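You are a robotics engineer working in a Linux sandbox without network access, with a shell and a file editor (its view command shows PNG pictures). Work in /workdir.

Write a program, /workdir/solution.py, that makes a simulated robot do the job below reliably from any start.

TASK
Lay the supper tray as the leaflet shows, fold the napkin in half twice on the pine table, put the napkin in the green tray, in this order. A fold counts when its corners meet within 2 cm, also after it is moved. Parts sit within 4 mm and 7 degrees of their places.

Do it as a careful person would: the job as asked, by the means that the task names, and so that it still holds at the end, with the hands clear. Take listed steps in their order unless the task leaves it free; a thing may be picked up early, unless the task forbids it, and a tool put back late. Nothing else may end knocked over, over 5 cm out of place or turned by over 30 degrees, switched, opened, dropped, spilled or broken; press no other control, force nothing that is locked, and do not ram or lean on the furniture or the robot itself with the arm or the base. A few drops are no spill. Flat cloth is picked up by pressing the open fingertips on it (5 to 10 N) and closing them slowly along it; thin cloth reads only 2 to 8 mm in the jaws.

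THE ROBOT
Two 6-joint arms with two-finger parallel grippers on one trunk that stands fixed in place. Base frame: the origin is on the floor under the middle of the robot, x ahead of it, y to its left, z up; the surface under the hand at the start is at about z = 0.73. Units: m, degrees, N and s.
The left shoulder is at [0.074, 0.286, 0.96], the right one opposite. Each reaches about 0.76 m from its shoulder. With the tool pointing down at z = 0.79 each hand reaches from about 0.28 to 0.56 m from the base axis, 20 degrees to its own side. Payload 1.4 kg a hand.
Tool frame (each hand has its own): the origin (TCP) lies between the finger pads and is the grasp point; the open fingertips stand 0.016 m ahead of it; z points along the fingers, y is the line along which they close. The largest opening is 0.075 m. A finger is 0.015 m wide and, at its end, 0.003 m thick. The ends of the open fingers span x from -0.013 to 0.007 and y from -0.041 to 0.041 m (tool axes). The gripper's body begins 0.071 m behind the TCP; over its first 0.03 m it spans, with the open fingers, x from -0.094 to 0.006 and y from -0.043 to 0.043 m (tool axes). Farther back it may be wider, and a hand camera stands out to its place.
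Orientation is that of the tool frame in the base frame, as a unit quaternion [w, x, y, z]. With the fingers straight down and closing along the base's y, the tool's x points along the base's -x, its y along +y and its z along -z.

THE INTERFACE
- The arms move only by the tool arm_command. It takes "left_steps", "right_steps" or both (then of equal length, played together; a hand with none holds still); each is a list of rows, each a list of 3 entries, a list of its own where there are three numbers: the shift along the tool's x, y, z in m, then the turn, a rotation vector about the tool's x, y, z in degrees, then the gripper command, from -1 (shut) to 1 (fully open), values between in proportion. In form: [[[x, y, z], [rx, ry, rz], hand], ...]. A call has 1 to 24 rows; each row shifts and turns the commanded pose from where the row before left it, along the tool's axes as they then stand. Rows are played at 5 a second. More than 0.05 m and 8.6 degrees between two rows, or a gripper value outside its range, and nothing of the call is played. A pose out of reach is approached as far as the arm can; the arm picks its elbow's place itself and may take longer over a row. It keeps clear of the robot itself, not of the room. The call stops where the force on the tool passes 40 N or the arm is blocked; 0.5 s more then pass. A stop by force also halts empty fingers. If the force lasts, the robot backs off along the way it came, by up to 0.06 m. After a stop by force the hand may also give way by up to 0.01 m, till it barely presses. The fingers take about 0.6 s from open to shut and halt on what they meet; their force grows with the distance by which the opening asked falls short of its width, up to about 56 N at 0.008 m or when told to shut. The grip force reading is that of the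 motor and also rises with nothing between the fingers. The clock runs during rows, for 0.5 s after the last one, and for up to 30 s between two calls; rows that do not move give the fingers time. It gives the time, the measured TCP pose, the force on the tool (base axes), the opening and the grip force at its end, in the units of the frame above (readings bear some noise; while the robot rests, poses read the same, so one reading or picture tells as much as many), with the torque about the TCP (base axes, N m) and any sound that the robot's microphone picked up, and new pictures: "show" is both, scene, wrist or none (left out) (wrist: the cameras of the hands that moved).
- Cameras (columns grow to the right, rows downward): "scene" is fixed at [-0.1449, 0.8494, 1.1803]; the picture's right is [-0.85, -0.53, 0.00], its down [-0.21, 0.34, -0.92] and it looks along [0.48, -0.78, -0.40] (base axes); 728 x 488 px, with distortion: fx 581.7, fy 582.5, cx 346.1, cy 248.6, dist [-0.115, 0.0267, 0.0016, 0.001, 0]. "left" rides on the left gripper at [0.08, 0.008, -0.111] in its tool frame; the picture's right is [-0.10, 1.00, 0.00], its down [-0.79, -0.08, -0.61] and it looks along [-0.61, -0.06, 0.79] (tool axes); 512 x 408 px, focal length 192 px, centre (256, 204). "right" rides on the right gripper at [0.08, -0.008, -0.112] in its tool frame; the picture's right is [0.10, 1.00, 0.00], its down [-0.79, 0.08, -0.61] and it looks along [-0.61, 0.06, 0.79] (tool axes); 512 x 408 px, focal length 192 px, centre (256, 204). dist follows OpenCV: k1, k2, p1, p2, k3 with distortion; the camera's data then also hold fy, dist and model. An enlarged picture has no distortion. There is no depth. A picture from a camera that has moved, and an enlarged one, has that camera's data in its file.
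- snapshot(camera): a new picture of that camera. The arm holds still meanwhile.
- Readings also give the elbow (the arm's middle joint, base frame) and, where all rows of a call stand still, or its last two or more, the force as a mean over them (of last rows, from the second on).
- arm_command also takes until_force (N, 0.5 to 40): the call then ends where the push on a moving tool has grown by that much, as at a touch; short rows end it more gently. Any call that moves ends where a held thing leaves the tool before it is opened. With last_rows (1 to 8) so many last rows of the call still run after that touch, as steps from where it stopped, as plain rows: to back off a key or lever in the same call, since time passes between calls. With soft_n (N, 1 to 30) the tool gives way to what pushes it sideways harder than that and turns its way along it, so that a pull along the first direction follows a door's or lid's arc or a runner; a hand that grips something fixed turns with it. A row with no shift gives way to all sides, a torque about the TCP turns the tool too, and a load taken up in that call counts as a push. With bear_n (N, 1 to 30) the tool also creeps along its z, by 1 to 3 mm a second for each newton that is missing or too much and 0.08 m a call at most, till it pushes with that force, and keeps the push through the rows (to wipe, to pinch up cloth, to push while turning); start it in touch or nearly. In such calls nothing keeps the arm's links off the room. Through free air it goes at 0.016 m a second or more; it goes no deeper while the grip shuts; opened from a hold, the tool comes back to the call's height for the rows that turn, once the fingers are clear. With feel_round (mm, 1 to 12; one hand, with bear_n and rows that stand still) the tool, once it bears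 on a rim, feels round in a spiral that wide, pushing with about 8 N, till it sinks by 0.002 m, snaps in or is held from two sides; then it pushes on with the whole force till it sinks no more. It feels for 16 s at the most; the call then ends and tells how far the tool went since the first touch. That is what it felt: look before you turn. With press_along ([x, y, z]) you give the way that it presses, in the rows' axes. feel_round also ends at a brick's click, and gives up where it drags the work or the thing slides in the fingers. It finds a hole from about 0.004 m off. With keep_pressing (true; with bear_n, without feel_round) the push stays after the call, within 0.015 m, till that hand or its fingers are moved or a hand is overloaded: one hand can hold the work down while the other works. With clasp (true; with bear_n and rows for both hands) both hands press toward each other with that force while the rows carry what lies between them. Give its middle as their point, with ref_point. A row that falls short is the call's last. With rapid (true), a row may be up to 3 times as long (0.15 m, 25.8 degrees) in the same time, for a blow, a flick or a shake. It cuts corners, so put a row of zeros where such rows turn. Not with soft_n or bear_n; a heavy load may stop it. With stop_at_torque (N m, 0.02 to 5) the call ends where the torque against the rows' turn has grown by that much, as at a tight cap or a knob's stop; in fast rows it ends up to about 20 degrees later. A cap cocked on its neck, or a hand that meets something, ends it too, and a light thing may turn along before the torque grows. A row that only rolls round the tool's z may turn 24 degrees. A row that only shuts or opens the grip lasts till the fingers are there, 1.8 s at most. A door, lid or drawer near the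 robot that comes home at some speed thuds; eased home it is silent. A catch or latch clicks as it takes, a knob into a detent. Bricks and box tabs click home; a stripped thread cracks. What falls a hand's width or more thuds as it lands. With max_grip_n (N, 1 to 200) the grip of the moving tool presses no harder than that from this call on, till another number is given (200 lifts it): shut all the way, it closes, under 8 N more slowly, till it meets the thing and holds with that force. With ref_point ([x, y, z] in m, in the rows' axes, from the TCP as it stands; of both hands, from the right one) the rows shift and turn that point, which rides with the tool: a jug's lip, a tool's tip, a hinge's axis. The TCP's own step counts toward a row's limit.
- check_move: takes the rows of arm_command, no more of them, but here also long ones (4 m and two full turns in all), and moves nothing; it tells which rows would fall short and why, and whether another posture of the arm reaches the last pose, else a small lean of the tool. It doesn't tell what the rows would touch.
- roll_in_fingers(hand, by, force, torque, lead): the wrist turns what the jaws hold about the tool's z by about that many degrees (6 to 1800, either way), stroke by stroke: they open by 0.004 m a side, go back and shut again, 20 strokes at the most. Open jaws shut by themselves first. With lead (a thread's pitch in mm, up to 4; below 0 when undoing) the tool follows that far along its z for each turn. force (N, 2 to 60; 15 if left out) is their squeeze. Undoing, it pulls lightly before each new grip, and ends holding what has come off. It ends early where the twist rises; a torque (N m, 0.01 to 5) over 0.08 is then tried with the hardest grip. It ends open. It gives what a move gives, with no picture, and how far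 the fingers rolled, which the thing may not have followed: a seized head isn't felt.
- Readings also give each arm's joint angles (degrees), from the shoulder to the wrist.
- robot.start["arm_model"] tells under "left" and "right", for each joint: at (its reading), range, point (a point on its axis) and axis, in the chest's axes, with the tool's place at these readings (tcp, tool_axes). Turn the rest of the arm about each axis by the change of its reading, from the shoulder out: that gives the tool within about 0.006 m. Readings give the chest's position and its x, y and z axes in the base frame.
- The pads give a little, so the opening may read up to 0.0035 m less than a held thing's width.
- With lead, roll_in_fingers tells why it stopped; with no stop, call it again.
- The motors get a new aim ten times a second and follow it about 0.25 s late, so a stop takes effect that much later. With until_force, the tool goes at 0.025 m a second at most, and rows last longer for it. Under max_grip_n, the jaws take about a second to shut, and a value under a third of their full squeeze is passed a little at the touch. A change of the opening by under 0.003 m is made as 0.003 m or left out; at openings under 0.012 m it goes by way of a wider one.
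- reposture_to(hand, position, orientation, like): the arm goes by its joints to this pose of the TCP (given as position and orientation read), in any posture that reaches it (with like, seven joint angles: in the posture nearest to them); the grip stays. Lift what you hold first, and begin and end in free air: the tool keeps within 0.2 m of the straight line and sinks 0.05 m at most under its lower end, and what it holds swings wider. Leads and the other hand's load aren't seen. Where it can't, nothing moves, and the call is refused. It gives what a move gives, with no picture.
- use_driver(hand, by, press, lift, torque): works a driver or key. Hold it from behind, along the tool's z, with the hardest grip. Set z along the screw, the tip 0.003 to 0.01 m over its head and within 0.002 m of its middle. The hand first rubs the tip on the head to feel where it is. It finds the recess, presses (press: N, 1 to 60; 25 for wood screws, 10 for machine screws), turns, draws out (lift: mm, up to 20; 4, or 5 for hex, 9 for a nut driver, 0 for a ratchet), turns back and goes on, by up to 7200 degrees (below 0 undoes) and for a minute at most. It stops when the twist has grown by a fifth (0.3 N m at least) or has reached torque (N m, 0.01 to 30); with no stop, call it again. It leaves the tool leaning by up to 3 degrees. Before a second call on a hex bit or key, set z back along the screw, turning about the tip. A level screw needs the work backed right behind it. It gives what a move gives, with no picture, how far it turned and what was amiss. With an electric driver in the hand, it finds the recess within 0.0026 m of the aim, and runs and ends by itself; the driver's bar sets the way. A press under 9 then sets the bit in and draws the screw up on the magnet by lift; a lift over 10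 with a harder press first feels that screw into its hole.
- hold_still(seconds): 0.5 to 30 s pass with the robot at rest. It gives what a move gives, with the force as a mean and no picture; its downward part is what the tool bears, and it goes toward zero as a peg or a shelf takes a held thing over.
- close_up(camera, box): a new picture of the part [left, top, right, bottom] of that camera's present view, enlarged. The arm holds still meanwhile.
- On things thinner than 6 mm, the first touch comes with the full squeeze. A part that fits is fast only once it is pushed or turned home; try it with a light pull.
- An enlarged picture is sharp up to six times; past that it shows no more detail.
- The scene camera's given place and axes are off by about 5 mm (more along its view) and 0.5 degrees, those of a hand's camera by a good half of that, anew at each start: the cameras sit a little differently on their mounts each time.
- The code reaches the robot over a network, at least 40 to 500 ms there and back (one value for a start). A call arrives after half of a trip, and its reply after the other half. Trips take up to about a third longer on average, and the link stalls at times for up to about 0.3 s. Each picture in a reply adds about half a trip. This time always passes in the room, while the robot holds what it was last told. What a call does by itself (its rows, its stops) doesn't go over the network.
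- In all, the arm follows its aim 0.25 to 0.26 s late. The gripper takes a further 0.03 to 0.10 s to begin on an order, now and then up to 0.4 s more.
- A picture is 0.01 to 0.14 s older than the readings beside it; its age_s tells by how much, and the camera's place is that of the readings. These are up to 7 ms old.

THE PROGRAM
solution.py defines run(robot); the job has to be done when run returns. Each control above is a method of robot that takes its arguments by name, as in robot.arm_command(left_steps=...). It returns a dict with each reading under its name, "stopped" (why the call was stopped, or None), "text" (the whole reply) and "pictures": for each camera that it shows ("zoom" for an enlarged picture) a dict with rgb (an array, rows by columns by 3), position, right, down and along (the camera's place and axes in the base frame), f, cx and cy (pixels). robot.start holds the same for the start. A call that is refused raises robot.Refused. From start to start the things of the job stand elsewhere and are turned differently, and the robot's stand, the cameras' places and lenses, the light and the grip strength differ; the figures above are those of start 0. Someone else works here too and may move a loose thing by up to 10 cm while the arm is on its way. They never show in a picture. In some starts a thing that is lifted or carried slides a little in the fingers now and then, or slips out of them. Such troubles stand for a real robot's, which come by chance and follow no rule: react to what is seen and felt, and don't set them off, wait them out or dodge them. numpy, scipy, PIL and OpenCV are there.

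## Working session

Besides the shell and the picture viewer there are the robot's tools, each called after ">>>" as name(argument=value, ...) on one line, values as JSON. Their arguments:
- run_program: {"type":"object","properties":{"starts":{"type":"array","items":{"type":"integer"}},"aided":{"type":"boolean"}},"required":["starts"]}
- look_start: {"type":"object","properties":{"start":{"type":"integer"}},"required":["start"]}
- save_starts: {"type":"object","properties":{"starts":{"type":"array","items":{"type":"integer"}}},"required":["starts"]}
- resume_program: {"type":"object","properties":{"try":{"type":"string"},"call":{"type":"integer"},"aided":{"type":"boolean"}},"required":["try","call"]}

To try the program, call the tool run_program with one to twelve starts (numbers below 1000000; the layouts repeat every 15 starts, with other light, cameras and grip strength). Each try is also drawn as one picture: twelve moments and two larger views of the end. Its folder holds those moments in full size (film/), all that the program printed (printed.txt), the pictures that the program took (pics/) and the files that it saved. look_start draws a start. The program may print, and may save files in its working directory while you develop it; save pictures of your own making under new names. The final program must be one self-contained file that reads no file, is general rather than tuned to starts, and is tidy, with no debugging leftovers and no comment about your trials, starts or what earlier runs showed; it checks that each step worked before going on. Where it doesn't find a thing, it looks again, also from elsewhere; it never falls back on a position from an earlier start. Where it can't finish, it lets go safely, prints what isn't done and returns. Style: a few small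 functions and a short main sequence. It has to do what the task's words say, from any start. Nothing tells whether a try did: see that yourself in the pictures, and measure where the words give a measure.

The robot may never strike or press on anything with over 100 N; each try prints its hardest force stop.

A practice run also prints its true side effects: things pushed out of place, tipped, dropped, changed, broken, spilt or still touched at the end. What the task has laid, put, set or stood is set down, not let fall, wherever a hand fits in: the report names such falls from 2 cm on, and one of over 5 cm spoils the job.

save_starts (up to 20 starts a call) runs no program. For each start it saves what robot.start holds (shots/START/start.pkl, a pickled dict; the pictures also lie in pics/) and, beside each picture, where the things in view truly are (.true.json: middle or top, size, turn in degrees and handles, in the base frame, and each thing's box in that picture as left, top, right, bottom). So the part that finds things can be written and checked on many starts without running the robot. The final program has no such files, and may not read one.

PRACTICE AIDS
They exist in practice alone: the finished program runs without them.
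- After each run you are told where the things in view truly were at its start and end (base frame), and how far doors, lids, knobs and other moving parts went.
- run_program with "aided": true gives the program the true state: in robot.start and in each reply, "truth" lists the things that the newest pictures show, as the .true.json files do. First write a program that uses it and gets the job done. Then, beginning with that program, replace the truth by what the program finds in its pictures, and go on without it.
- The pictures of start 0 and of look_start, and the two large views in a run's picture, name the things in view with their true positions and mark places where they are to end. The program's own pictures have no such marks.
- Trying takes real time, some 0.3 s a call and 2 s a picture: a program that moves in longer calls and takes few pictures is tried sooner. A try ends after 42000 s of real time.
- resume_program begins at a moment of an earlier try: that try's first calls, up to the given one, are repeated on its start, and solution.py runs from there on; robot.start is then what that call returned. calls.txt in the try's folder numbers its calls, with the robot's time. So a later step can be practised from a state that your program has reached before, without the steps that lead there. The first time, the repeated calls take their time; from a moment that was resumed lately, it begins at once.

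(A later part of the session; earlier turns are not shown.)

```bash
cd /workdir; sed -n 537,564p runs/036_start190/out.txt | cut -c1-200; cat dev/nap.py; python3 dev/nap.py 042
```

```text
  napkin seen [[0.736, -0.246, 0.731], [0.725, 0.076, 0.731], [0.403, 0.069, 0.731], [0.414, -0.247, 0.731]] 0.733 1.0
   NOTE spread [-2. -2. -1.] gain 1 slack 1 [0, 2] 
   NOTE strip [ 0.185 -0.134] 12
   reaching left 12 1
   reaching right 11 0.87
#248 t=282.9 {'show': 'wrist'}  l14 [0.569 0.066 0.803] F[1.5, -1.4, 0.5] o=53.0 g=0 r14 [ 0.571 -0.23   0.799] F[2.4, -0.3, 0.0] o=52.8 g=0
   fit l tray 38 35 22 0.65 arm [-0.7  0.6 -0.2] [-0.1  0.  -0.2] at [ 0.3889 -0.3822  0.7301] [-0.   0.   0.3]
   fit r tray 18 17 16 0.11 arm [-0.9 -0.3  0.4] [-0.   0.1 -0. ] at [ 0.3889 -0.3822  0.7301] [-0.   0.   0.3]
   fit r green tray 13 12 12 0.06 arm [-0.1  0.1 -0.1] [-0.1 -0.  -0. ] at [0.4132 0.2028 0.73  ] [-0.   0.  -2.1]
   side left -167 153
   side right -159 162
#249 t=284.4 {'max_grip_n': 200}  l2 [0.558 0.07  0.764] F[-3.6, 1.3, 0.4] o=53.0 g=0 r2 [ 0.569 -0.231  0.761] F[-1.6, -0.3, 0.6] o=52.8 g=0
#250 t=286.2   l6 [0.558 0.07  0.744] F[-0.4, 0.8, 12.1] o=53.0 g=0 r6 [ 0.574 -0.23   0.745] F[-3.1, -1.9, 10.4] o=52.8 g=0
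   drift press [-1.8 -1.5  2.4][0.3 0.5 0.1] [1.3 2.3 4. ][-0.1 -0.4 -0.3]
#251 t=288.1   l6 [0.558 0.072 0.744] F[0.7, 0.0, 12.9] o=20.6 g=1 r6 [ 0.572 -0.231  0.745] F[-4.4, 1.0, 10.1] o=20.5 g=0
  napkin gathered [[0.72, -0.246, 0.731], [0.707, 0.077, 0.731], [0.42, 0.073, 0.731], [0.427, -0.247, 0.731]] 0.745 0.95
   drift ease [-1.4 -1.1  0.4][-0.3  0.5  0.2] [-1.7  2.1  0.4][ 0.3  0.4 -0.3]
#252 t=289.5   l4 [0.56  0.069 0.747] F[4.2, -1.6, 0.9] o=20.4 g=0 r4 [ 0.573 -0.232  0.747] F[-1.0, 0.3, -0.5] o=20.4 g=0
#253 t=290.3   l1 [0.559 0.07  0.747] F[1.2, -0.9, -0.8] o=20.4 g=0 r1 [ 0.573 -0.232  0.748] F[0.9, 0.5, -0.4] o=20.4 g=0
   steer [-0.7  0.5 -1.4] [-0.   0.4 -1.1]
#254 t=297.0 {'show': 'wrist'}  l4 [0.558 0.071 0.748] F[-0.4, -0.9, 0.4] o=1.6 g=58 r4 [ 0.573 -0.232  0.75 ] F[0.3, -0.1, 0.6] o=1.6 g=59
   HELD [1.6, 1.6] [5.7, 7.6]
  napkin pinched [[0.712, -0.252, 0.731], [0.715, 0.072, 0.731], [0.432, 0.081, 0.731], [0.436, -0.24, 0.731]] 0.753 0.9
   fit l tray 50 49 46 0.58 arm [ 0.6 -0.7  0.1] [ 0.1 -0.1  0.1] at [ 0.3889 -0.3822  0.73  ] [-0.   0.   0.2]
   side left -117 150
   fit r tray 16 16 16 0.54 arm [-1.6 -0.5  0.4] [-0. -0.  0.] at [ 0.3889 -0.3822  0.73  ] [-0.   0.   0.2]
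   side right -138 132
   NOTE strip run 16
import sys,re,glob,ast,numpy as np
run=sys.argv[1]; only=sys.argv[2:]
for d in sorted(glob.glob(f'/workdir/runs/{run}_start*'),key=lambda s:int(s.split('start')[-1])):
    s=d.split('start')[-1]
    if only and s not in only: continue
    print('==',s,'layout',int(s)%15); call=0
    for l in open(d+'/out.txt'):
        m=re.match(r'#(\d+)',l)
        if m: call=int(m[1])
        m=re.match(r'  napkin (\w+) (\[\[.*\]\]) (\S+) (\S+)',l)
        if m and m[1]!='seen':
            c=np.array(ast.literal_eval(m[2]))*1e3
            if m[1] in('gathered','pinched'): print('  #%d %-8s sides'%(call,m[1]),np.linalg.norm(c[1]-c[2]).round(),np.linalg.norm(c[0]-c[3]).round(),'top',m[3])
            elif m[1] in('FOLD1','scooped'): print('  #%d %-8s'%(call,m[1]),'c2-c1',(c[2]-c[1]).round().astype(int),'c3-c0',(c[3]-c[0]).round().astype(int),'top',m[3])
            else: print('  #%d %-8s'%(call,m[1]),'c0',c[0].round().astype(int),*['c%d%s'%(i,(c[i]-c[0]).round().astype(int)) for i in(1,2,3)],'max',int(max(np.linalg.norm(a-b) for a in c for b in c)),'top',m[3])
        elif re.search(r'HELD|Trying|Failed:|Not done|Error|NOTE (end|edge|right|inside|swept|variant)',l): print('     ',l.strip()[:120])
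== 210 layout 0
  #211 gathered sides 291.0 289.0 top 0.745
      HELD [1.7, 1.7] [10.7, 13.2]
  #213 pinched  sides 287.0 280.0 top 0.75
  #218 FOLD1    c2-c1 [-8  7 -1] c3-c0 [-3 11  0] top 0.744
      NOTE ends [-261.    1.]
      HELD [10.5] [4.4]
  #230 scooped  c2-c1 [ -7  13 -23] c3-c0 [-4  9  0] top 0.763
      NOTE ends [-262.    3.]
      HELD [2.7] [17.7]
  #243 scooped  c2-c1 [-2  0 -6] c3-c0 [-5  7 -1] top 0.766
      NOTE ends [ 26. 193.]
  #246 down     c0 [ 613 -275  731] c1[-29  79  18] c2[-29  77  14] c3[-6 11  0] max 86 top 0.773
  #250 FOLD2    c0 [ 613 -275  731] c1[ 1 -7  1] c2[-3  8 15] c3[-6 11  0] max 20 top 0.756
      NOTE ends [-160.    4.]
  #267 creased  c0 [ 613 -275  731] c1[-1  2  1] c2[-4 15 13] c3[-6 11  0] max 20 top 0.752
      NOTE ends [-157.   18.]
      HELD 2.0
  #276 held     c0 [ 612 -276  731] c1[0 1 1] c2[-3 14 12] c3[-5 11  0] max 18 top 0.758
  #288 carried  c0 [574 249 736] c1[-1  4  1] c2[-3 15  5] c3[-5 10  0] max 16 top 0.773
      NOTE inside 1.0 6821
  #295 TRAY     c0 [574 249 736] c1[-1  4  1] c2[-3 14  5] c3[-5 10  0] max 15 top 0.757
== 211 layout 1
      Trying the relish dish again: the relish dish is no longer there
  #326 gathered sides 288.0 290.0 top 0.746
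      HELD [1.6, 2.0] [10.2, 11.8]
  #329 pinched  sides 286.0 279.0 top 0.749
  #334 FOLD1    c2-c1 [-3  7 -1] c3-c0 [-2  7 -1] top 0.745
      NOTE ends [-255.   -1.]
      HELD [2.3] [6.5]
  #345 scooped  c2-c1 [-2  2  0] c3-c0 [-2  5 -1] top 0.752
      NOTE ends [  7. 187.]
  #348 down     c0 [ 550 -290  732] c1[-24  90  26] c2[-25  87  10] c3[-2  8 -1] max 96 top 0.769
  #352 FOLD2    c0 [ 551 -290  731] c1[ 6 -5  2] c2[5 6 3] c3[-2  8  0] max 15 top 0.753
      NOTE ends [-166.   -2.]
  #369 creased  c0 [ 553 -284  731] c1[6 0 1] c2[ 6 13  3] c3[-3  8  0] max 14 top 0.754
      NOTE ends [-164.   17.]
      HELD 2.0
  #378 held     c0 [ 552 -285  731] c1[6 0 1] c2[ 7 13  3] c3[-3  8  0] max 15 top 0.758
  #390 carried  c0 [365 212 737] c1[2 3 0] c2[ 4 14  1] c3[-1 10 -1] max 14 top 0.771
      NOTE inside 1.0 6667
  #397 TRAY     c0 [365 212 737] c1[2 3 0] c2[ 4 14  1] c3[-1 10 -1] max 14 top 0.759
== 212 layout 2
      Trying the tea cup again: the tea cup is no longer there
      Trying again: the napkin does not come to lie flat and free
  #317 gathered sides 286.0 289.0 top 0.747
      HELD [1.7, 1.7] [13.1, 10.8]
  #320 pinched  sides 284.0 282.0 top 0.747
  #325 FOLD1    c2-c1 [-6  1 -3] c3-c0 [-2 13  0] top 0.744
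      NOTE ends [-254.    1.]
      HELD [2.7] [8.4]
  #337 scooped  c2-c1 [-5  1  0] c3-c0 [-3 12  0] top 0.753
      NOTE ends [ 10. 184.]
  #340 down     c0 [ 608 -292  731] c1[-18  74  36] c2[-24  75  17] c3[-4 15  0] max 84 top 0.77
  #344 FOLD2    c0 [ 608 -291  731] c1[  0 -10   0] c2[-4 13 12] c3[-4 14  0] max 26 top 0.755
      NOTE ends [-166.    1.]
  #361 creased  c0 [ 605 -286  731] c1[ 2 -6  0] c2[-1 14 10] c3[-4 15  0] max 22 top 0.75
      NOTE ends [-158.   12.]
      HELD 1.7
  #370 held     c0 [ 605 -293  731] c1[ 3 -6  0] c2[-2 14 10] c3[-4 15  0] max 22 top 0.757
  #382 carried  c0 [455 155 736] c1[2 3 1] c2[-2 22  5] c3[-7 14  0] max 22 top 0.768
      NOTE inside 1.0 6944
  #389 TRAY     c0 [455 155 736] c1[2 3 1] c2[-2 21  5] c3[-7 14  0] max 21 top 0.755
== 213 layout 3
  #227 gathered sides 290.0 286.0 top 0.746
      HELD [1.5, 1.9] [11.6, 10.4]
  #230 pinched  sides 283.0 278.0 top 0.748
  #235 FOLD1    c2-c1 [-7  7 -1] c3-c0 [-5  8 -1] top 0.744
      NOTE ends [-259.   -1.]
      HELD [2.7] [6.2]
  #247 scooped  c2-c1 [ 0  2 -1] c3-c0 [-7  4 -1] top 0.766
      NOTE ends [  9. 183.]
  #250 down     c0 [ 551 -292  731] c1[-31  89  23] c2[-29  88  16] c3[-8  9  0] max 97 top 0.781
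  #254 FOLD2    c0 [ 551 -291  731] c1[ 6 -3  1] c2[0 9 4] c3[-8  8  0] max 17 top 0.75
      NOTE ends [-161.    3.]
  #271 creased  c0 [ 552 -286  731] c1[6 2 1] c2[ 0 14  3] c3[-8  8  0] max 15 top 0.749
      NOTE ends [-151.   21.]
      HELD 1.1
  #280 held     c0 [ 550 -292  731] c1[6 1 1] c2[ 0 13  3] c3[-8  8  0] max 15 top 0.758
  #292 carried  c0 [422 226 736] c1[4 4 1] c2[ 1 20  3] c3[-8  9  0] max 20 top 0.759
      NOTE inside 1.0 6974
  #299 TRAY     c0 [422 226 736] c1[4 3 1] c2[ 1 19  3] c3[-8  9  0] max 19 top 0.753
== 214 layout 4
  #241 gathered sides 282.0 288.0 top 0.747
      HELD [2.0, 1.7] [6.9, 13.6]
  #244 pinched  sides 281.0 282.0 top 0.749
  #249 FOLD1    c2-c1 [-16  18 -11] c3-c0 [-4 25  0] top 0.768
      NOTE ends [-261.   17.]
      Trying again: a pose is out of reach
  #253 FOLD1    c2-c1 [-16  18 -11] c3-c0 [-4 25  0] top 0.768
      NOTE ends [-265.    2.]
      Trying again: a stroke was stopped: stopped in row 7 (right hand): the held thing left the tool; the commanded pose is n
  #261 FOLD1    c2-c1 [-14   7 -17] c3-c0 [-4 21  0] top 0.774
      NOTE ends [-267.   -4.]
      HELD [5.7] [9.7]
  #273 scooped  c2-c1 [ -9  21 -31] c3-c0 [-5 19  0] top 0.779
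      NOTE ends [-264.   10.]
      HELD [5.2] [7.8]
  #285 scooped  c2-c1 [ -5  18 -32] c3-c0 [-5 19  0] top 0.773
      NOTE ends [-263.    7.]
      HELD [5.2] [9.1]
  #298 scooped  c2-c1 [ -6  19 -30] c3-c0 [-4 19  0] top 0.772
      Trying again: the fingers do not hold the two layers neatly
      Trying again: the napkin's corners do not meet
      Trying again: the napkin's corners do not meet
      Not done: the second fold, putting the napkin in the green tray (the napkin's corners do not meet)
== 216 layout 6
  #217 gathered sides 290.0 267.0 top 0.754
      HELD [1.5, 2.3] [6.6, 11.4]
  #220 pinched  sides 287.0 237.0 top 0.76
  #224 smoothed c0 [ 722 -205  731] c1[ -6 312   0] c2[-318  290    0] c3[-256  -23    0] max 430 top 0.753
      Trying again: the fingers do not hold the napkin's middle line
  #237 gathered sides 289.0 274.0 top 0.748
      HELD [1.9, 1.9] [9.4, 5.8]
  #240 pinched  sides 284.0 242.0 top 0.75
  #244 smoothed c0 [ 734 -190  731] c1[-31 314   0] c2[-341  268    0] c3[-248  -36    0] max 433 top 0.752
      Trying again: the fingers do not hold the napkin's middle line
      Trying again: a pose is out of reach
      Trying again: a move was stopped: stopped in row 13 (left hand): the arm was blocked; the commanded pose is now the meas
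      Trying again: a stroke was stopped: stopped in row 3 (left hand): the force on the tool passed its limit at 68 N (the re
  #271 gathered sides 277.0 287.0 top 0.746
      HELD [1.9, 1.9] [6.2, 9.9]
  #274 pinched  sides 284.0 266.0 top 0.748
  #279 FOLD1    c2-c1 [-5  9  0] c3-c0 [-8 11  0] top 0.745
      NOTE ends [-253.    4.]
      HELD [8.4] [11.0]
  #291 scooped  c2-c1 [ -2   7 -15] c3-c0 [-9  9  0] top 0.765
      NOTE ends [-255.   -0.]
      HELD [2.3] [7.9]
  #304 scooped  c2-c1 [ -8   8 -24] c3-c0 [-8  8  0] top 0.76
      NOTE ends [ 17. 188.]
  #307 down     c0 [ 605 -294  731] c1[-30  76  38] c2[-43  78   7] c3[-9  9  0] max 90 top 0.78
  #311 FOLD2    c0 [ 605 -296  731] c1[ -3 -33   0] c2[-13 -33  16] c3[-9 11  0] max 46 top 0.763
      NOTE ends [-182.   -2.]
  #328 creased  c0 [ 604 -290  731] c1[ -2 -33   0] c2[ -7 -28  13] c3[-9 11  0] max 44 top 0.763
      NOTE ends [-178.    6.]
      HELD 2.3
  #337 held     c0 [ 604 -292  731] c1[ -3 -34   0] c2[ -7 -29  13] c3[-9 11  0] max 45 top 0.763
  #349 carried  c0 [510 184 736] c1[ -7 -27   0] c2[ -3 -18   2] c3[-6 13  0] max 40 top 0.773
      NOTE inside 0.999 7742
  #356 TRAY     c0 [510 184 736] c1[ -6 -27   0] c2[ -3 -18   2] c3[-6 13  0] max 40 top 0.76
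== 218 layout 8
  #212 gathered sides 289.0 289.0 top 0.746
      HELD [1.8, 1.8] [11.8, 10.2]
  #215 pinched  sides 289.0 282.0 top 0.746
  #220 FOLD1    c2-c1 [-3  6 -1] c3-c0 [-1  7 -1] top 0.744
      NOTE ends [-258.    1.]
      HELD [2.7] [10.1]
  #232 scooped  c2-c1 [-8  2  0] c3-c0 [-1  6 -1] top 0.751
      NOTE ends [ 10. 179.]
  #234 down     c0 [ 542 -289  731] c1[-21  89  32] c2[-33  88   9] c3[0 8 0] max 96 top 0.765
  #238 FOLD2    c0 [ 542 -289  731] c1[ 8 -1  1] c2[1 7 3] c3[0 8 0] max 12 top 0.763
      NOTE ends [-166.   -4.]
  #255 creased  c0 [ 543 -284  731] c1[7 2 1] c2[ 2 12  3] c3[-1  9  0] max 12 top 0.76
      NOTE ends [-164.   12.]
      HELD 2.1
  #264 held     c0 [ 543 -284  731] c1[7 1 1] c2[ 2 12  3] c3[-1  9  0] max 12 top 0.761
  #276 carried  c0 [428 230 736] c1[6 6 1] c2[ 3 17  3] c3[-1 11  0] max 17 top 0.768
      NOTE inside 1.0 7184
  #283 TRAY     c0 [428 230 736] c1[6 6 1] c2[ 3 17  3] c3[-1 11  0] max 17 top 0.759
== 219 layout 9
  #221 gathered sides 288.0 287.0 top 0.746
      HELD [1.9, 1.8] [7.5, 11.3]
  #224 pinched  sides 285.0 281.0 top 0.749
  #229 FOLD1    c2-c1 [-3  6  0] c3-c0 [-2  7 -1] top 0.745
      NOTE ends [-263.    0.]
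      HELD [2.7] [6.1]
  #240 scooped  c2-c1 [-2  3 -1] c3-c0 [-2  5 -1] top 0.751
      NOTE ends [  9. 188.]
  #243 down     c0 [ 676 -294  732] c1[-35  80  29] c2[-36  78  10] c3[-2  7 -1] max 92 top 0.769
  #247 FOLD2    c0 [ 678 -294  731] c1[ 7 -6  1] c2[ 5 -1  3] c3[-3  7  0] max 16 top 0.76
      NOTE ends [-157.    4.]
  #264 creased  c0 [ 679 -290  731] c1[ 9 -2  2] c2[8 3 3] c3[-3  7  0] max 15 top 0.758
      Trying again: the napkin is out of reach
  #267 FOLD2    c0 [ 679 -290  731] c1[ 9 -2  2] c2[8 3 3] c3[-3  7  0] max 15 top 0.758
      NOTE ends [-160.    2.]
  #284 creased  c0 [ 679 -289  731] c1[ 9 -2  2] c2[8 3 3] c3[-2  8  0] max 15 top 0.757
      NOTE ends [-162.   12.]
      HELD 1.4
  #293 held     c0 [ 680 -296  731] c1[ 9 -2  2] c2[8 3 3] c3[-3  7  0] max 15 top 0.757
  #305 carried  c0 [513 202 736] c1[7 3 1] c2[12 17  2] c3[0 9 0] max 20 top 0.77
      NOTE inside 1.0 6966
  #312 TRAY     c0 [513 202 736] c1[8 2 1] c2[12 17  2] c3[0 9 0] max 20 top 0.77
== 220 layout 10
  #227 gathered sides 288.0 289.0 top 0.745
      HELD [1.9, 1.7] [9.5, 9.4]
  #230 pinched  sides 284.0 275.0 top 0.75
  #234 smoothed c0 [ 726 -248  731] c1[  9 317   0] c2[-298  325    0] c3[-300    7    0] max 440 top 0.743
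      Trying again: the fingers do not hold the napkin's middle line
  #253 gathered sides 288.0 289.0 top 0.747
      HELD [1.9, 1.9] [14.0, 9.8]
  #256 pinched  sides 285.0 271.0 top 0.756
  #260 smoothed c0 [ 726 -243  731] c1[-11 317   0] c2[-312  310    0] c3[-288   -4    0] max 439 top 0.746
      Trying again: the fingers do not hold the napkin's middle line
  #273 gathered sides 287.0 285.0 top 0.747
      HELD [1.9, 1.7] [7.8, 10.8]
  #276 pinched  sides 275.0 279.0 top 0.751
  #281 FOLD1    c2-c1 [-10  12   0] c3-c0 [-15  27   0] top 0.754
      NOTE ends [-264.    4.]
      HELD [2.4] [8.7]
  #293 scooped  c2-c1 [-14   5   1] c3-c0 [-18  20  -1] top 0.759
      NOTE ends [ 12. 186.]
  #295 down     c0 [ 664 -280  731] c1[-48  74  14] c2[-45  72   8] c3[-19  27  -1] max 89 top 0.775
  #299 FOLD2    c0 [ 664 -280  731] c1[ 7 -6  0] c2[-9  7  4] c3[-19  27  -1] max 42 top 0.76
      NOTE ends [-159.    1.]
  #316 creased  c0 [ 663 -278  731] c1[ 9 -2  0] c2[-5  9  4] c3[-20  28  -1] max 41 top 0.749
      NOTE ends [-151.   14.]
      HELD 0.0
  #325 held     c0 [ 664 -280  731] c1[ 9 -2  0] c2[-5  9  4] c3[-20  28  -1] max 41 top 0.75
      NOTE ends [-155.    6.]
      HELD 0.0
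  #332 held     c0 [ 664 -297  731] c1[10 -2  0] c2[-4  9  4] c3[-19  28  -1] max 41 top 0.753
      NOTE ends [-170.   -9.]
      Trying again: a pose is out of reach
  #337 FOLD2    c0 [ 664 -297  731] c1[10 -2  0] c2[-4  9  4] c3[-19  28  -1] max 41 top 0.753
      NOTE ends [-155.    2.]
  #354 creased  c0 [ 664 -293  731] c1[10 -2  0] c2[-4  9  5] c3[-20  27  -1] max 41 top 0.747
      NOTE ends [-150.   14.]
      HELD 1.2
  #363 held     c0 [ 666 -298  731] c1[ 9 -1  0] c2[-5  9  5] c3[-21  28  -1] max 41 top 0.758
  #375 carried  c0 [476  94 742] c1[4 3 0] c2[-2 22 -1] c3[-1 17 -6] max 22 top 0.761
      NOTE inside 1.0 6940
  #382 TRAY     c0 [476  94 742] c1[4 3 0] c2[-2 22 -1] c3[-1 17 -6] max 22 top 0.753
== 223 layout 13
  #269 gathered sides 287.0 287.0 top 0.746
      HELD [1.6, 1.6] [11.7, 11.1]
  #272 pinched  sides 285.0 282.0 top 0.749
  #277 FOLD1    c2-c1 [-4  6 -1] c3-c0 [-4  6 -1] top 0.744
      NOTE ends [-261.   -1.]
      HELD [2.5] [6.9]
  #288 scooped  c2-c1 [-2  2  0] c3-c0 [-4  5 -1] top 0.753
      NOTE ends [  9. 183.]
  #291 down     c0 [ 551 -289  732] c1[-21  87  28] c2[-24  85   6] c3[-4  7 -1] max 93 top 0.768
  #295 FOLD2    c0 [ 551 -289  731] c1[ 4 -5  1] c2[2 5 3] c3[-4  7  0] max 14 top 0.756
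      NOTE ends [-160.    2.]
  #312 creased  c0 [ 553 -284  731] c1[3 0 2] c2[ 2 11  3] c3[-5  7  0] max 11 top 0.752
      NOTE ends [-161.   16.]
      HELD 2.0
  #321 held     c0 [ 553 -284  731] c1[3 0 1] c2[ 2 11  3] c3[-5  7  0] max 11 top 0.756
  #333 carried  c0 [429 247 736] c1[4 5 1] c2[ 3 16  2] c3[-4  9  0] max 16 top 0.768
      NOTE inside 1.0 7072
  #340 TRAY     c0 [429 247 736] c1[4 5 1] c2[ 3 15  2] c3[-4  9  0] max 15 top 0.756
== 227 layout 2
  #244 gathered sides 285.0 292.0 top 0.749
      HELD [1.8, 1.8] [12.5, 11.1]
  #247 pinched  sides 284.0 277.0 top 0.753
  #252 FOLD1    c2-c1 [-6  7 -1] c3-c0 [-7  9  0] top 0.744
      NOTE ends [-254.    1.]
      HELD [2.3] [8.5]
  #264 scooped  c2-c1 [ 1  4 -2] c3-c0 [-9  6 -1] top 0.762
      NOTE ends [  7. 176.]
  #267 down     c0 [ 613 -289  731] c1[-39  79  20] c2[-38  81  13] c3[-9  8  0] max 90 top 0.78
  #271 FOLD2    c0 [ 613 -289  732] c1[  1 -34  -1] c2[ -7 -36   3] c3[-9  8 -1] max 44 top 0.764
      NOTE ends [-164.    9.]
  #288 creased  c0 [ 615 -283  732] c1[  2 -28  -1] c2[ -6 -29   0] c3[-9  7 -1] max 36 top 0.756
      NOTE ends [-165.   18.]
      HELD 2.1
  #297 held     c0 [ 614 -294  732] c1[  1 -28  -1] c2[ -6 -29  -1] c3[-9  8 -1] max 37 top 0.758
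  #309 carried  c0 [450 171 737] c1[  1 -27  -1] c2[ -6 -27   0] c3[-9  5 -1] max 33 top 0.768
      NOTE inside 1.0 7332
  #316 TRAY     c0 [450 170 737] c1[  1 -26  -1] c2[ -5 -26   0] c3[-9  6 -1] max 33 top 0.76
== 229 layout 4
      Trying again: the napkin does not come to lie flat and free
  #315 gathered sides 287.0 295.0 top 0.746
      HELD [1.9, 1.9] [8.3, 11.6]
  #318 pinched  sides 282.0 281.0 top 0.75
      Trying again: a pose is out of reach
  #330 gathered sides 285.0 289.0 top 0.746
      HELD [1.8, 1.7] [9.7, 12.1]
  #333 pinched  sides 283.0 281.0 top 0.748
  #338 FOLD1    c2-c1 [-3  3  0] c3-c0 [-6  7  0] top 0.746
      NOTE ends [-254.    4.]
      HELD [2.6] [7.8]
  #349 scooped  c2-c1 [-3  1  0] c3-c0 [-7  3 -1] top 0.752
      NOTE ends [  8. 186.]
  #352 down     c0 [ 669 -286  732] c1[-33  79  18] c2[-29  74   9] c3[-8  7 -1] max 87 top 0.773
  #356 FOLD2    c0 [ 669 -286  731] c1[ 3 -5  1] c2[-4 12 13] c3[-8  7  0] max 21 top 0.757
      NOTE ends [-161.    5.]
  #373 creased  c0 [ 668 -284  731] c1[ 3 -3  1] c2[-3 15 13] c3[-9  7  0] max 22 top 0.753
      NOTE ends [-160.   11.]
      HELD 1.7
  #382 held     c0 [ 670 -294  731] c1[ 4 -3  1] c2[-3 15 13] c3[-8  7  0] max 22 top 0.755
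  #394 carried  c0 [517 204 736] c1[5 1 2] c2[-2 16  3] c3[-8  9  0] max 16 top 0.765
      NOTE inside 1.0 7052
  #401 TRAY     c0 [517 204 736] c1[5 1 2] c2[-2 16  3] c3[-8  8  0] max 16 top 0.762
```

```bash
cd /workdir; cat src/a_base.py src/d_moving.py src/e_survey.py
```

```text
"""Lay the supper tray, fold the napkin twice and put it in the green tray.

The arms' readings are several degrees off, so each picture of a known thing
also refines a model of each arm's errors. All poses are 4 x 4 matrices in the
base frame, and are true poses unless they are called readings.
"""
import contextlib
import functools
import itertools
from collections import namedtuple

import cv2
import numpy as np
from scipy import ndimage, signal
from scipy.spatial.transform import Rotation

TABLE = 0.73
HANDS = ("left", "right")
WIDE = 0.075    # largest opening of the jaws
TIP = 0.016     # how far the fingertips stand ahead of the TCP
STRETCHED = np.radians(25)    # with less bend in its elbow an arm no longer follows well
AHEAD, LEFT, UP = np.eye(3)


class Failed(Exception):
    """A step of the job could not be done."""


# ---------------------------------------------------------------- geometry

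def unit(v):
    return v / np.maximum(np.linalg.norm(v, axis=-1, keepdims=True), 1e-12)


def turn(rotvec):
    return cv2.Rodrigues(np.array(rotvec, float))[0]


def turn_of(rotation):
    return Rotation.from_matrix(rotation).as_rotvec()


def pose(position=(0, 0, 0), rotation=np.eye(3)):
    result = np.eye(4)
    result[:3, :3], result[:3, 3] = rotation, position
    return result


def flat_pose(x, y, z=TABLE, yaw=0.0):
    return pose((x, y, z), turn(UP * np.radians(yaw)))


def yaw_of(direction):
    return np.degrees(np.arctan2(direction[1], direction[0]))


def level(frame):
    return flat_pose(*frame[:3, 3], yaw_of(frame[:3, 0]))


def lean_of(frame):
    return np.degrees(np.arccos(np.clip(frame[2, 2], -1, 1)))


def apply(frame, points):
    return np.asarray(points) @ frame[:3, :3].T + frame[:3, 3]


def shifted(frame, by):
    return pose(frame[:3, 3] + by, frame[:3, :3])


def difference(a, b):
    """The shift and the turn, in base axes, that lead from pose a to pose b."""
    return np.r_[b[:3, 3] - a[:3, 3], turn_of(b[:3, :3] @ a[:3, :3].T)]


def advanced(frame, by):
    return pose(frame[:3, 3] + by[:3], turn(by[3:]) @ frame[:3, :3])


def pointing(yaw, tilt=0.0, roll=0.0):
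    """Tool axes with the fingers leaning from straight down: by tilt toward yaw, by roll to the left of it."""
    return Rotation.from_euler("ZXY", [yaw, roll, 180 - tilt], degrees=True).as_matrix()


def tips_at(point, rotation):
    return pose(point - TIP * rotation[:, 2], rotation)


def finger_at(point, rotation, side, opening):
    """The tool's pose when the tip of the finger on that side is at the point."""
    return tips_at(point - rotation[:, 1] * np.sign(rotation[:, 1] @ side) * opening / 2, rotation)


def leaned(rotation, toward, degrees):
    return turn(np.cross(toward, UP) * np.radians(degrees)) @ rotation


def circle(radius, count=48):
    angles = np.linspace(0, 2 * np.pi, count, endpoint=False)
    return radius * np.c_[np.cos(angles), np.sin(angles), np.zeros(count)]


class Chain:
    """Kinematics of one arm; joint angles are in radians."""

    def __init__(self, model, chest):
        self.used = [j for j, axis in enumerate(model["axis"]) if any(axis)]
        self.axes = unit(np.array(model["axis"])[self.used])
        self.points = np.array(model["point"])[self.used] + chest
        self.home = np.radians(model["at"])[self.used]
        self.limits = np.radians(model["range"])[self.used]
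        self.tool = pose(model["tcp"] + chest, turn(turn_of(np.transpose(model["tool_axes"]))))

    def forward(self, joints):
        """The tool's pose and its Jacobian."""
        frame, axes, points = np.eye(4), [], []
        for axis, point, angle in zip(self.axes, self.points, joints - self.home):
            axes.append(frame[:3, :3] @ axis)
            points.append(apply(frame, point))
            rotation = turn(axis * angle)
            frame = frame @ pose(point - rotation @ point, rotation)
        frame = frame @ self.tool
        return frame, np.c_[np.cross(axes, frame[:3, 3] - points), axes].T

    def inverse(self, target, joints):
        """Joint angles that come nearest to the target, and the distance left over."""
        for _ in range(25):
            frame, jacobian = self.forward(joints)
            error = difference(frame, target)
            if np.abs(error).max() < 2e-5:
                break
            step = jacobian.T @ np.linalg.solve(jacobian @ jacobian.T + 1e-5 * np.eye(6), error)
            joints = joints + step * min(1.0, 0.5 / np.abs(step).max())
            joints[2] = max(joints[2], STRETCHED - 0.15)
        return joints, np.linalg.norm(error)


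class Estimate:
    """A Kalman filter over named groups of unknowns."""

    def __init__(self):
        self.mean, self.cov, self.slots = np.zeros(0), np.zeros((0, 0)), {}

    def reset(self, name, mean, sigma):
        if name not in self.slots:
            self.slots[name] = len(self.mean) + np.arange(len(sigma))
            self.mean = np.pad(self.mean, (0, len(sigma)))
            self.cov = np.pad(self.cov, (0, len(sigma)))
        self.fade(name, 0.0, sigma)
        self.mean[self.slots[name]] = mean

    def fade(self, name, kept, sigma):
        """Keep only a share of a group, and add new uncertainty to it."""
        slot = self.slots[name]
        self.mean[slot] *= kept
        self.cov[slot] *= kept
        self.cov[:, slot] *= kept
        self.cov[slot, slot] += np.square(sigma)

    def get(self, name, mean=None):
        return (self.mean if mean is None else mean)[self.slots[name]]

    def put(self, name, frame, sigma):
        self.reset(name, np.r_[frame[:3, 3], turn_of(frame[:3, :3])], sigma)

    def where(self, name, mean=None):
        values = self.get(name, mean)
        return pose(values[:3], turn(values[3:]))

    def solve(self, residuals, names, mean, outlier):
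        """A robust Gauss-Newton step from mean; the result is not yet taken over."""
        errors = residuals(mean)
        jacobian = np.zeros((len(errors), len(mean)))
        for i in np.concatenate([self.slots[name] for name in names]):
            nudged = mean.copy()
            nudged[i] += 1e-6
            jacobian[:, i] = (residuals(nudged) - errors) / 1e-6
        prior, step = np.linalg.inv(self.cov), np.zeros(len(mean))
        for scale in outlier * np.array([4, 2, 1, 1, 1]):
            weighted = jacobian.T / (1 + ((errors + jacobian @ step) / scale) ** 2) ** 2
            cov = np.linalg.inv(prior + weighted @ jacobian)
            step = cov @ (prior @ (self.mean - mean) - weighted @ errors)
        return mean + step, (cov + cov.T) / 2

    def update(self, residuals, names, outlier):
        self.mean, self.cov = self.solve(residuals, names, self.mean, outlier)


# ---------------------------------------------------------------- moving

PLAY = np.radians(0.45)    # how far a joint at rest may lag behind its command


def row(begin, end, opening):
    step = np.linalg.inv(begin) @ end
    return [step[:3, 3].tolist(), np.degrees(turn_of(step[:3, :3])).tolist(),
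            float(np.clip(2 * opening / WIDE - 1, -1, 1))]


def allowed(arm, path, opening):
    """Whether the arm can pass through these poses, with a little to spare toward the robot's body."""
    if min(map(arm.room, path)) < 1:
        return False
    readings = [arm.aim] + [arm.reading_for(shifted(target, (-0.005, 0, 0))) for target in path]
    steps = [row(a, b, opening) for a, b in zip(readings, readings[1:])]
    return "fall short" not in arm.robot.check_move(**{arm.hand + "_steps": steps})["text"]


def play(rows, show="none", **options):
    """Send each arm's rows of (reading, opening); the reply to the last call."""
    count = max(map(len, rows.values()))
    for first in range(0, count, 24):
        steps = {}
        for arm, own in rows.items():
            for reading, arm.asked in own[first:first + 24]:
                reading = arm.drawn_in(reading)
                steps.setdefault(arm.hand + "_steps", []).append(row(arm.aim, reading, arm.asked))
                arm.aim = reading
        reply = arm.robot.arm_command(**steps, show=show if first + 24 >= count else "none", **options)
        reply["stopped"] = reply["stopped"] or next((key for key in reply if "out of reach" in key), None)
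        for arm in rows:
            arm.read(reply)
            jacobian = arm.chain.forward(arm.joints)[1]
            lag = np.clip(np.linalg.pinv(jacobian) @ difference(arm.reading, arm.aim), -PLAY, PLAY)
            if reply["stopped"]:
                arm.aim, arm.load = arm.reading, 0.0
            elif not arm.load:
                arm.aim = advanced(arm.reading, jacobian @ lag)
        if reply["stopped"]:
            break
    return reply


def move(paths, step=0.03, opening=None, **options):
    """Lead each arm through its poses, the arms in step with each other; the opening is for the last leg."""
    rows, stations = {arm: [(arm.aim, None)] for arm in paths}, list(zip(*paths.values()))
    for targets in stations:
        if min(arm.room(target) for arm, target in zip(paths, targets)) < 0:
            raise Failed("a pose is out of reach")
        legs = {arm: (rows[arm][-1][0], difference(rows[arm][-1][0], arm.reading_for(target)))
                for arm, target in zip(paths, targets)}
        count = 1 + int(max(max(np.linalg.norm(way[:3]) / step, np.linalg.norm(way[3:]) / 0.14)
                            for _, way in legs.values()))
        for arm, (begin, way) in legs.items():
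            jaws = opening if opening is not None and targets is stations[-1] else arm.asked
            rows[arm] += [(advanced(begin, way * (i + 1) / count), jaws) for i in range(count)]
    settling = 3 if "show" in options else 0    # a picture is older than its readings
    reply = play({arm: own[1:] + settling * own[-1:] for arm, own in rows.items()}, **options)
    if reply["stopped"] and "until_force" not in options:
        raise Failed(f"a move was stopped: {reply['stopped']}")
    return reply


def grip(arms, opening, count=1, **options):
    return play({arm: [(arm.aim, value) for value in np.linspace(arm.asked, opening, count + 1)[1:]]
                 for arm in arms}, **options)


def holding(arm):
    return arm.asked < 0.001 < arm.opening


def steer(targets):
    """A short move, reckoned from where the hands have got to, which makes up for the joints' friction."""
    errors = {arm: difference(arm.tool(), target) for arm, target in targets.items()}
    count = 1 + int(max(np.linalg.norm(error * [1, 1, 1, 0.1, 0.1, 0.1]) for error in errors.values()) / 0.007)
    reply = play({arm: [(advanced(arm.aim, error * (i + 1) / count), arm.asked) for i in range(count)]
                  for arm, error in errors.items()})
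    TRACE("steer", *[np.round(difference(t, a.tool())[:3] * 1e3, 1) for a, t in targets.items()])  # DEV
    if reply["stopped"]:
        raise Failed(f"a move was stopped: {reply['stopped']}")


def glance(arm, around=None):
    """A new picture from this hand: all of its view, or enlarged to just hold the points."""
    if around is None:
        return View(arm, arm.robot.snapshot(camera=arm.hand)["pictures"][arm.hand])
    lens = arm.robot.start["pictures"][arm.hand]
    size = np.array(lens["rgb"].shape[1::-1])
    local = apply(np.linalg.inv(arm.tool() @ arm.camera_in_tool()), around)
    pixels = lens["f"] * local[:, :2] / np.maximum(local[:, 2:], 1e-3) + [lens["cx"], lens["cy"]]
    low = np.clip(pixels.min(axis=0), 0, size - 64)
    box = np.r_[low, np.clip(pixels.max(axis=0), low + 64, size)]
    return View(arm, arm.robot.close_up(camera=arm.hand, box=[int(v) for v in box])["pictures"]["zoom"])


# ---------------------------------------------------------------- looking round

# Poses (x, y, z, yaw, tilt, roll) of the left and the right hand, well above all that stands on the table.
LOOKOUTS = [
    ((0.33, 0.28, 0.93, 0, -5, 0), (0.30, -0.28, 0.93, 0, -5, 0)),
    ((0.38, 0.28, 0.90, 70, 5, 0), (0.36, -0.20, 0.88, -75, 10, 0)),
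    ((0.35, -0.08, 0.90, -5, -5, -20), (0.45, -0.32, 0.93, 0, 0, 0)),
    ((0.40, 0.28, 0.88, -75, 15, 0), (0.38, -0.30, 0.88, 70, 15, 0)),
]
ON_TABLE = [0.05, 0.05, 1e-4, 1e-4, 1e-4, 0.2]    # how uncertain the place and the turn of a tray are at first
TRAYS = {"tray": ("red", TRAY_HALF, 0.008), "green tray": ("green", (GREEN_HALF, GREEN_HALF), 0.02)}


def lookout(x, y, z, *angles):
    return pose((x, y, z), pointing(*angles))


def find_tray(view, name, known):
    """Search the whole view for one of the trays; if its place is known, this tells the arm's errors."""
    estimate, (colour, half, height) = view.arm.estimate, TRAYS[name]
    masks = from_above(view, TABLE + height)
    score, x, y, yaw = best_match(masks[colour], ~masks[colour], masks["seen"], [rectangle(*half)], range(-40, 45, 8))
    TRACE("find", name, np.round([score, x, y, yaw], 3))  # DEV
    if score < 0.5:
        return False
    before = estimate.mean.copy(), estimate.cov.copy(), dict(estimate.slots)
    if not known:
        estimate.put(name, flat_pose(x, y, TABLE, yaw), ON_TABLE)
    middle = view.pixels((x, y, TABLE))
    mean, _ = estimate.solve(lambda m: (view.pixels(estimate.get(name, m)[:3], view.camera(m)) - middle) / 4,
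                             [view.arm.hand, name], estimate.mean, 99)
    if (known and fit(view, name, 0.014, mean=mean)) or fit(view, name, 0.025, mean=mean):
        return True
    estimate.mean, estimate.cov, estimate.slots = before
    return False


def find_wall(view):
    """Where the table ends to the right of the tray, counted from the tray's middle."""
    estimate, masks = view.arm.estimate, from_above(view)
    x, y = estimate.get("tray")[:2]
    rows, ys = np.abs(GRID[:, 0, 0] - x - 0.15) < 0.2, GRID[0, :, 1]
    bare = masks["wood"][rows].sum(axis=0) <= 0.25 * masks["seen"][rows].sum(axis=0)
    wall = ys[bare & (ys < y - TRAY_HALF[1] - 0.02)].max()
    TRACE("wall", wall - y)  # DEV
    return wall - y


def overview(arms):
    """The colour masks of the whole table, each half as the hand above it sees it."""
    estimate = arms[0].estimate
    x = max(estimate.get("tray")[0] - 0.02, 0.27)
    y = (estimate.get("tray")[1] + estimate.get("green tray")[1]) / 2
    reply = move({arm: [lookout(x, y + 0.15 * arm.side, 1.03, -8 * arm.side, 15)] for arm in arms},
                 step=0.04, opening=WIDE, show="wrist")
    views = [View(arm, reply["pictures"][arm.hand]) for arm in arms]
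    for view, (nearer, farther) in zip(views[::-1], itertools.permutations(TRAYS)):
        if not fit(view, nearer, 0.012):
            find_tray(view, nearer, False)
        fit(view, farther, 0.012)
    left, right = map(from_above, views)
    on_left = left["seen"] & ((GRID[..., 1] > y) | ~right["seen"])
    return {name: np.where(on_left, left[name], right[name]) for name in left if name != "rgb"}


def find_obstacles(estimate, masks):
    """Find the chopsticks' stand by its dark rails, and the leaflet by its lower edge."""
    ahead, left = np.moveaxis(GRID - estimate.get("tray")[:2], -1, 0)
    dark = masks["brown"] & (left > TRAY_HALF[1] + 0.01) & (ahead < 0.2)
    rails = [rectangle(0.014, 0.06), *(rectangle(0.035, 0.006) + (0, y) for y in (-0.063, 0.063))]
    score, x, y, yaw = best_match(dark, ~dark, masks["seen"], rails, range(-40, 41, 4))
    TRACE("stand", np.round([score, x, y, yaw], 3))  # DEV
    if score > 0.25:
        estimate.put("stand", flat_pose(x, y, TABLE, yaw), [0.01] * 6)
    paper = ndimage.binary_opening(masks["white"], iterations=3) & (ahead > 0.2)
    foot = paper & np.roll(masks["wood"] | masks["cloth"], 7, axis=0)
    depth, width = BOXES["leaflet"].half
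    score, x, y, yaw = best_match(foot, ~foot, masks["seen"], [rectangle(0.005, width)], range(-30, 31, 2))
    TRACE("leaflet", np.round([score, x, y, yaw], 3))  # DEV
    if score > 0.25:
        estimate.put("leaflet", flat_pose(x, y, TABLE, yaw) @ pose((depth - 0.007, 0, 0)), [0.01] * 6)


def survey(arms):
    """Look at the trays from several sides, which finds them and tells the arms' errors."""
    reply, known, walls, views = arms[0].robot.start, set(), [], {arm: [] for arm in arms}
    for poses in [None] + LOOKOUTS:
        if poses:
            reply = move({arm: [lookout(*p)] for arm, p in zip(arms, poses)}, show="wrist")
        for arm, nearest in zip(arms[::-1], TRAYS):
            view = View(arm, reply["pictures"][arm.hand])
            views[arm].append(view)
            for name in dict.fromkeys([nearest, "tray"]):
                if (name == nearest or name in known) and find_tray(view, name, name in known):
                    known.add(name)
            if nearest == "tray" and "tray" in known:
                walls.append(find_wall(view))
    for arm in arms:
        view = View(arm, reply["pictures"][arm.hand])
        view.rgb = np.mean([v.rgb for v in views[arm]], axis=0)
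        fit_fingers(view)
    if len(known) < len(TRAYS):
        raise Failed("the trays were not found")
    arm.estimate.reset("wall", arm.estimate.get("tray")[1] + np.median(walls), [0.01])
    find_obstacles(arm.estimate, overview(arms))
```

```bash
cd /workdir; for s in 214 229; do echo == $s; grep -n "NOTE spread\|NOTE lever\|NOTE caught\|napkin seen\|Trying\|NOTE strip\|tips" runs/042_start$s/out.txt | cut -c1-150 | head -60; done
```

```text
== 214
231:  napkin seen [[0.726, -0.18, 0.731], [0.748, 0.142, 0.731], [0.426, 0.169, 0.735], [0.405, -0.153, 0.731]] 0.738 1.0
232:   NOTE spread [-5. -0.  8.] gain 17 slack 0 [1, 3] 
248:  napkin seen [[0.744, -0.159, 0.731], [0.726, 0.158, 0.731], [0.426, 0.169, 0.735], [0.422, -0.154, 0.731]] 0.747 0.98
249:   NOTE spread [ -4. -10.   2.] gain 10 slack 15 [0, 2] caught
258:   NOTE lever 0.5 0.1 0.0018 [ 12. -26.   4.]
260:   NOTE caught [ -17. -102.    5.] [0.426, 0.264, 0.745] -79.0 0
261:   NOTE lever 0.7 5.4 0.0018 [ 12. -26.   4.]
263:   NOTE caught [ -17. -102.    5.] [0.426, 0.264, 0.745] -79.0 0
264:   NOTE lever 0.7 11.3 0.0018 [ 12. -26.   4.]
266:   NOTE caught [ -17. -102.    5.] [0.426, 0.264, 0.745] -79.0 0
267:   NOTE lever 0.7 17.0 0.002 [ 12. -27.   5.]
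269:   NOTE caught [ -17. -102.    5.] [0.426, 0.264, 0.745] -79.0 0
270:   NOTE lever 0.8 22.5 0.002 [ 12. -28.   6.]
272:   NOTE caught [ -17. -102.    5.] [0.426, 0.264, 0.745] -79.0 0
273:   NOTE lever 1 28.2 0.002 [ 12. -30.   8.]
275:   NOTE caught [ -17. -104.    5.] [0.426, 0.264, 0.745] -79.0 0
276:   NOTE lever 1.3 34.2 0.0021 [ 12. -31.  10.]
281:   NOTE caught [ -15. -104.    5.] [0.426, 0.262, 0.745] -79.0 0
288:  napkin seen [[0.713, -0.156, 0.731], [0.738, 0.165, 0.731], [0.431, 0.157, 0.735], [0.396, -0.114, 0.731]] 0.76 0.95
289:   NOTE spread [  3. -17.   5.] gain 40 slack 28 [1, 3] 
307:  napkin seen [[0.736, -0.141, 0.731], [0.713, 0.181, 0.731], [0.431, 0.157, 0.735], [0.421, -0.14, 0.731]] 0.746 0.97
308:   NOTE spread [  6. -27.   1.] gain 44 slack 16 [0, 2] 
324:  napkin seen [[0.749, -0.159, 0.731], [0.724, 0.162, 0.731], [0.431, 0.157, 0.735], [0.431, -0.161, 0.731]] 0.745 0.98
325:   NOTE spread [ -9. -12.   1.] gain 9 slack 10 [0, 2] 
513:  napkin seen [[0.749, -0.159, 0.731], [0.724, 0.162, 0.731], [0.431, 0.157, 0.735], [0.431, -0.161, 0.731]] 0.745 0.98
514:   NOTE spread [ -8. -12.   1.] gain 10 slack 11 [0, 2] 
515:   NOTE strip [ 0.196 -0.136] 11
535:   NOTE strip run 15
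560:  napkin seen [[0.673, -0.299, 0.731], [0.626, 0.018, 0.746], [0.61, 0.036, 0.735], [0.669, -0.274, 0.731]] 0.768 0.49
567:Trying again: a pose is out of reach
574:  napkin seen [[0.673, -0.299, 0.731], [0.626, 0.018, 0.746], [0.61, 0.036, 0.735], [0.669, -0.274, 0.731]] 0.768 0.49
587:Trying again: a stroke was stopped: stopped in row 7 (right hand): the held thing left the tool; the commanded pose is now the measured one
594:  napkin seen [[0.671, -0.286, 0.731], [0.621, 0.028, 0.752], [0.607, 0.035, 0.735], [0.667, -0.265, 0.731]] 0.774 0.5
655:Trying again: the fingers do not hold the two layers neatly
663:  napkin seen [[0.662, -0.26, 0.731], [0.61, 0.002, 0.763], [0.603, 0.022, 0.735], [0.658, -0.241, 0.731]] 0.768 0.47
664:Trying again: the napkin's corners do not meet
671:  napkin seen [[0.662, -0.26, 0.731], [0.61, 0.002, 0.763], [0.603, 0.022, 0.735], [0.658, -0.241, 0.731]] 0.768 0.47
672:Trying again: the napkin's corners do not meet
679:  napkin seen [[0.662, -0.26, 0.731], [0.61, 0.002, 0.763], [0.603, 0.022, 0.735], [0.658, -0.241, 0.731]] 0.768 0.47
== 229
231:  napkin seen [[0.726, -0.18, 0.731], [0.748, 0.142, 0.731], [0.426, 0.169, 0.735], [0.405, -0.153, 0.731]] 0.738 1.0
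232:   NOTE spread [-5. -2.  7.] gain 17 slack 0 [1, 3] 
250:  napkin seen [[0.729, -0.17, 0.731], [0.728, 0.153, 0.731], [0.426, 0.169, 0.735], [0.409, -0.152, 0.731]] 0.745 1.0
251:   NOTE spread [ 1. -6.  5.] gain 15 slack 11 [0, 2] caught
260:   NOTE lever 0.5 -0.3 0.0 [ 11. -24.   3.]
262:   NOTE caught [ -16. -103.    5.] [0.425, 0.273, 0.745] -80.0 0
263:   NOTE lever 0.7 4.7 0.0 [ 11. -24.   3.]
265:   NOTE caught [ -16. -103.    5.] [0.425, 0.273, 0.745] -80.0 0
266:   NOTE lever 0.7 10.0 0.0 [ 10. -24.   3.]
268:   NOTE caught [ -16. -103.    5.] [0.425, 0.273, 0.745] -80.0 0
269:   NOTE lever 0.7 15.1 0.0 [ 10. -23.   3.]
271:   NOTE caught [ -16. -103.    5.] [0.425, 0.273, 0.745] -80.0 0
272:   NOTE lever 0.8 19.6 0.0 [ 10. -22.   3.]
274:   NOTE caught [ -16. -103.    5.] [0.425, 0.273, 0.745] -80.0 0
275:   NOTE lever 1 24.2 0.0 [ 11. -22.   3.]
277:   NOTE caught [ -16. -103.    5.] [0.425, 0.273, 0.745] -80.0 0
278:   NOTE lever 1.3 29.8 0.0 [  9. -26.   3.]
280:   NOTE caught [ -16. -103.    5.] [0.425, 0.273, 0.745] -80.0 0
281:   NOTE lever 1.6 36.2 0.0 [  9. -28.   6.]
286:   NOTE caught [ -16. -103.    5.] [0.425, 0.273, 0.745] -80.0 0
293:  napkin seen [[0.729, -0.17, 0.731], [0.728, 0.153, 0.731], [0.427, 0.169, 0.735], [0.409, -0.152, 0.731]] 0.744 1.0
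294:   NOTE spread [-0. -5.  5.] gain 14 slack 11 [0, 2] 
310:  napkin seen [[0.738, -0.158, 0.731], [0.716, 0.161, 0.731], [0.427, 0.169, 0.735], [0.417, -0.153, 0.731]] 0.747 0.97
311:   NOTE spread [ 1. -9.  2.] gain 11 slack 18 [0, 2] caught
320:   NOTE lever 0.5 -0.8 0.0 [ 10. -24.   3.]
322:   NOTE caught [ -16. -103.    5.] [0.425, 0.273, 0.745] -80.0 0
323:   NOTE lever 0.7 4.1 0.0 [ 10. -24.   3.]
325:   NOTE caught [ -16. -103.    5.] [0.425, 0.273, 0.745] -80.0 0
326:   NOTE lever 0.7 9.3 0.0 [  9. -24.   3.]
328:   NOTE caught [ -16. -103.    5.] [0.425, 0.273, 0.745] -80.0 0
329:   NOTE lever 0.7 14.4 0.0 [  9. -23.   3.]
331:   NOTE caught [ -16. -103.    5.] [0.425, 0.273, 0.745] -80.0 0
332:   NOTE lever 0.8 19.2 0.0 [ 10. -22.   3.]
334:   NOTE caught [ -16. -103.    5.] [0.425, 0.273, 0.745] -80.0 0
335:   NOTE lever 1 23.6 0.0 [  9. -21.   2.]
337:   NOTE caught [ -16. -103.    5.] [0.425, 0.273, 0.745] -80.0 0
338:   NOTE lever 1.3 28.7 0.0 [  9. -24.   3.]
340:   NOTE caught [ -16. -103.    5.] [0.425, 0.273, 0.745] -80.0 0
341:   NOTE lever 1.6 34.5 0.0 [  8. -27.   5.]
346:   NOTE caught [ -16. -103.    5.] [0.425, 0.273, 0.745] -80.0 0
353:  napkin seen [[0.738, -0.158, 0.731], [0.716, 0.161, 0.731], [0.427, 0.169, 0.735], [0.417, -0.153, 0.731]] 0.747 0.97
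354:   NOTE spread [ 2. -9.  2.] gain 12 slack 18 [0, 2] 
370:  napkin seen [[0.742, -0.16, 0.731], [0.712, 0.16, 0.731], [0.427, 0.169, 0.735], [0.422, -0.153, 0.731]] 0.75 0.96
371:   NOTE spread [-0. -7.  2.] gain 8 slack 25 [0, 2] caught
380:   NOTE lever 0.5 0.0 0.0019 [ 11. -24.   3.]
382:   NOTE caught [ -15. -103.    5.] [0.425, 0.263, 0.745] -80.0 0
383:   NOTE lever 0.7 4.8 0.0019 [ 11. -23.   3.]
385:   NOTE caught [ -15. -103.    5.] [0.425, 0.263, 0.745] -80.0 0
386:   NOTE lever 0.7 9.8 0.0019 [ 12. -25.   4.]
388:   NOTE caught [ -15. -103.    5.] [0.425, 0.263, 0.745] -80.0 0
389:   NOTE lever 0.7 14.8 0.0019 [ 12. -26.   4.]
391:   NOTE caught [ -15. -104.    5.] [0.425, 0.263, 0.745] -80.0 0
392:   NOTE lever 0.8 19.6 0.002 [ 12. -27.   5.]
394:   NOTE caught [ -20. -111.    3.] [0.425, 0.263, 0.745] -80.0 0
395:   NOTE lever 1 25.4 0.0018 [ 12. -28.   7.]
397:   NOTE caught [ -20. -115.    3.] [0.425, 0.263, 0.745] -80.0 0
398:   NOTE lever 1.3 32.5 0.0018 [ 13. -31.   9.]
400:   NOTE caught [ -21. -121.    3.] [0.425, 0.263, 0.745] -80.0 0
401:   NOTE lever 1.6 40.0 0.0018 [ 12. -32.  11.]
406:   NOTE caught [ -28. -112.    5.] [0.425, 0.263, 0.745] -80.0 0
```

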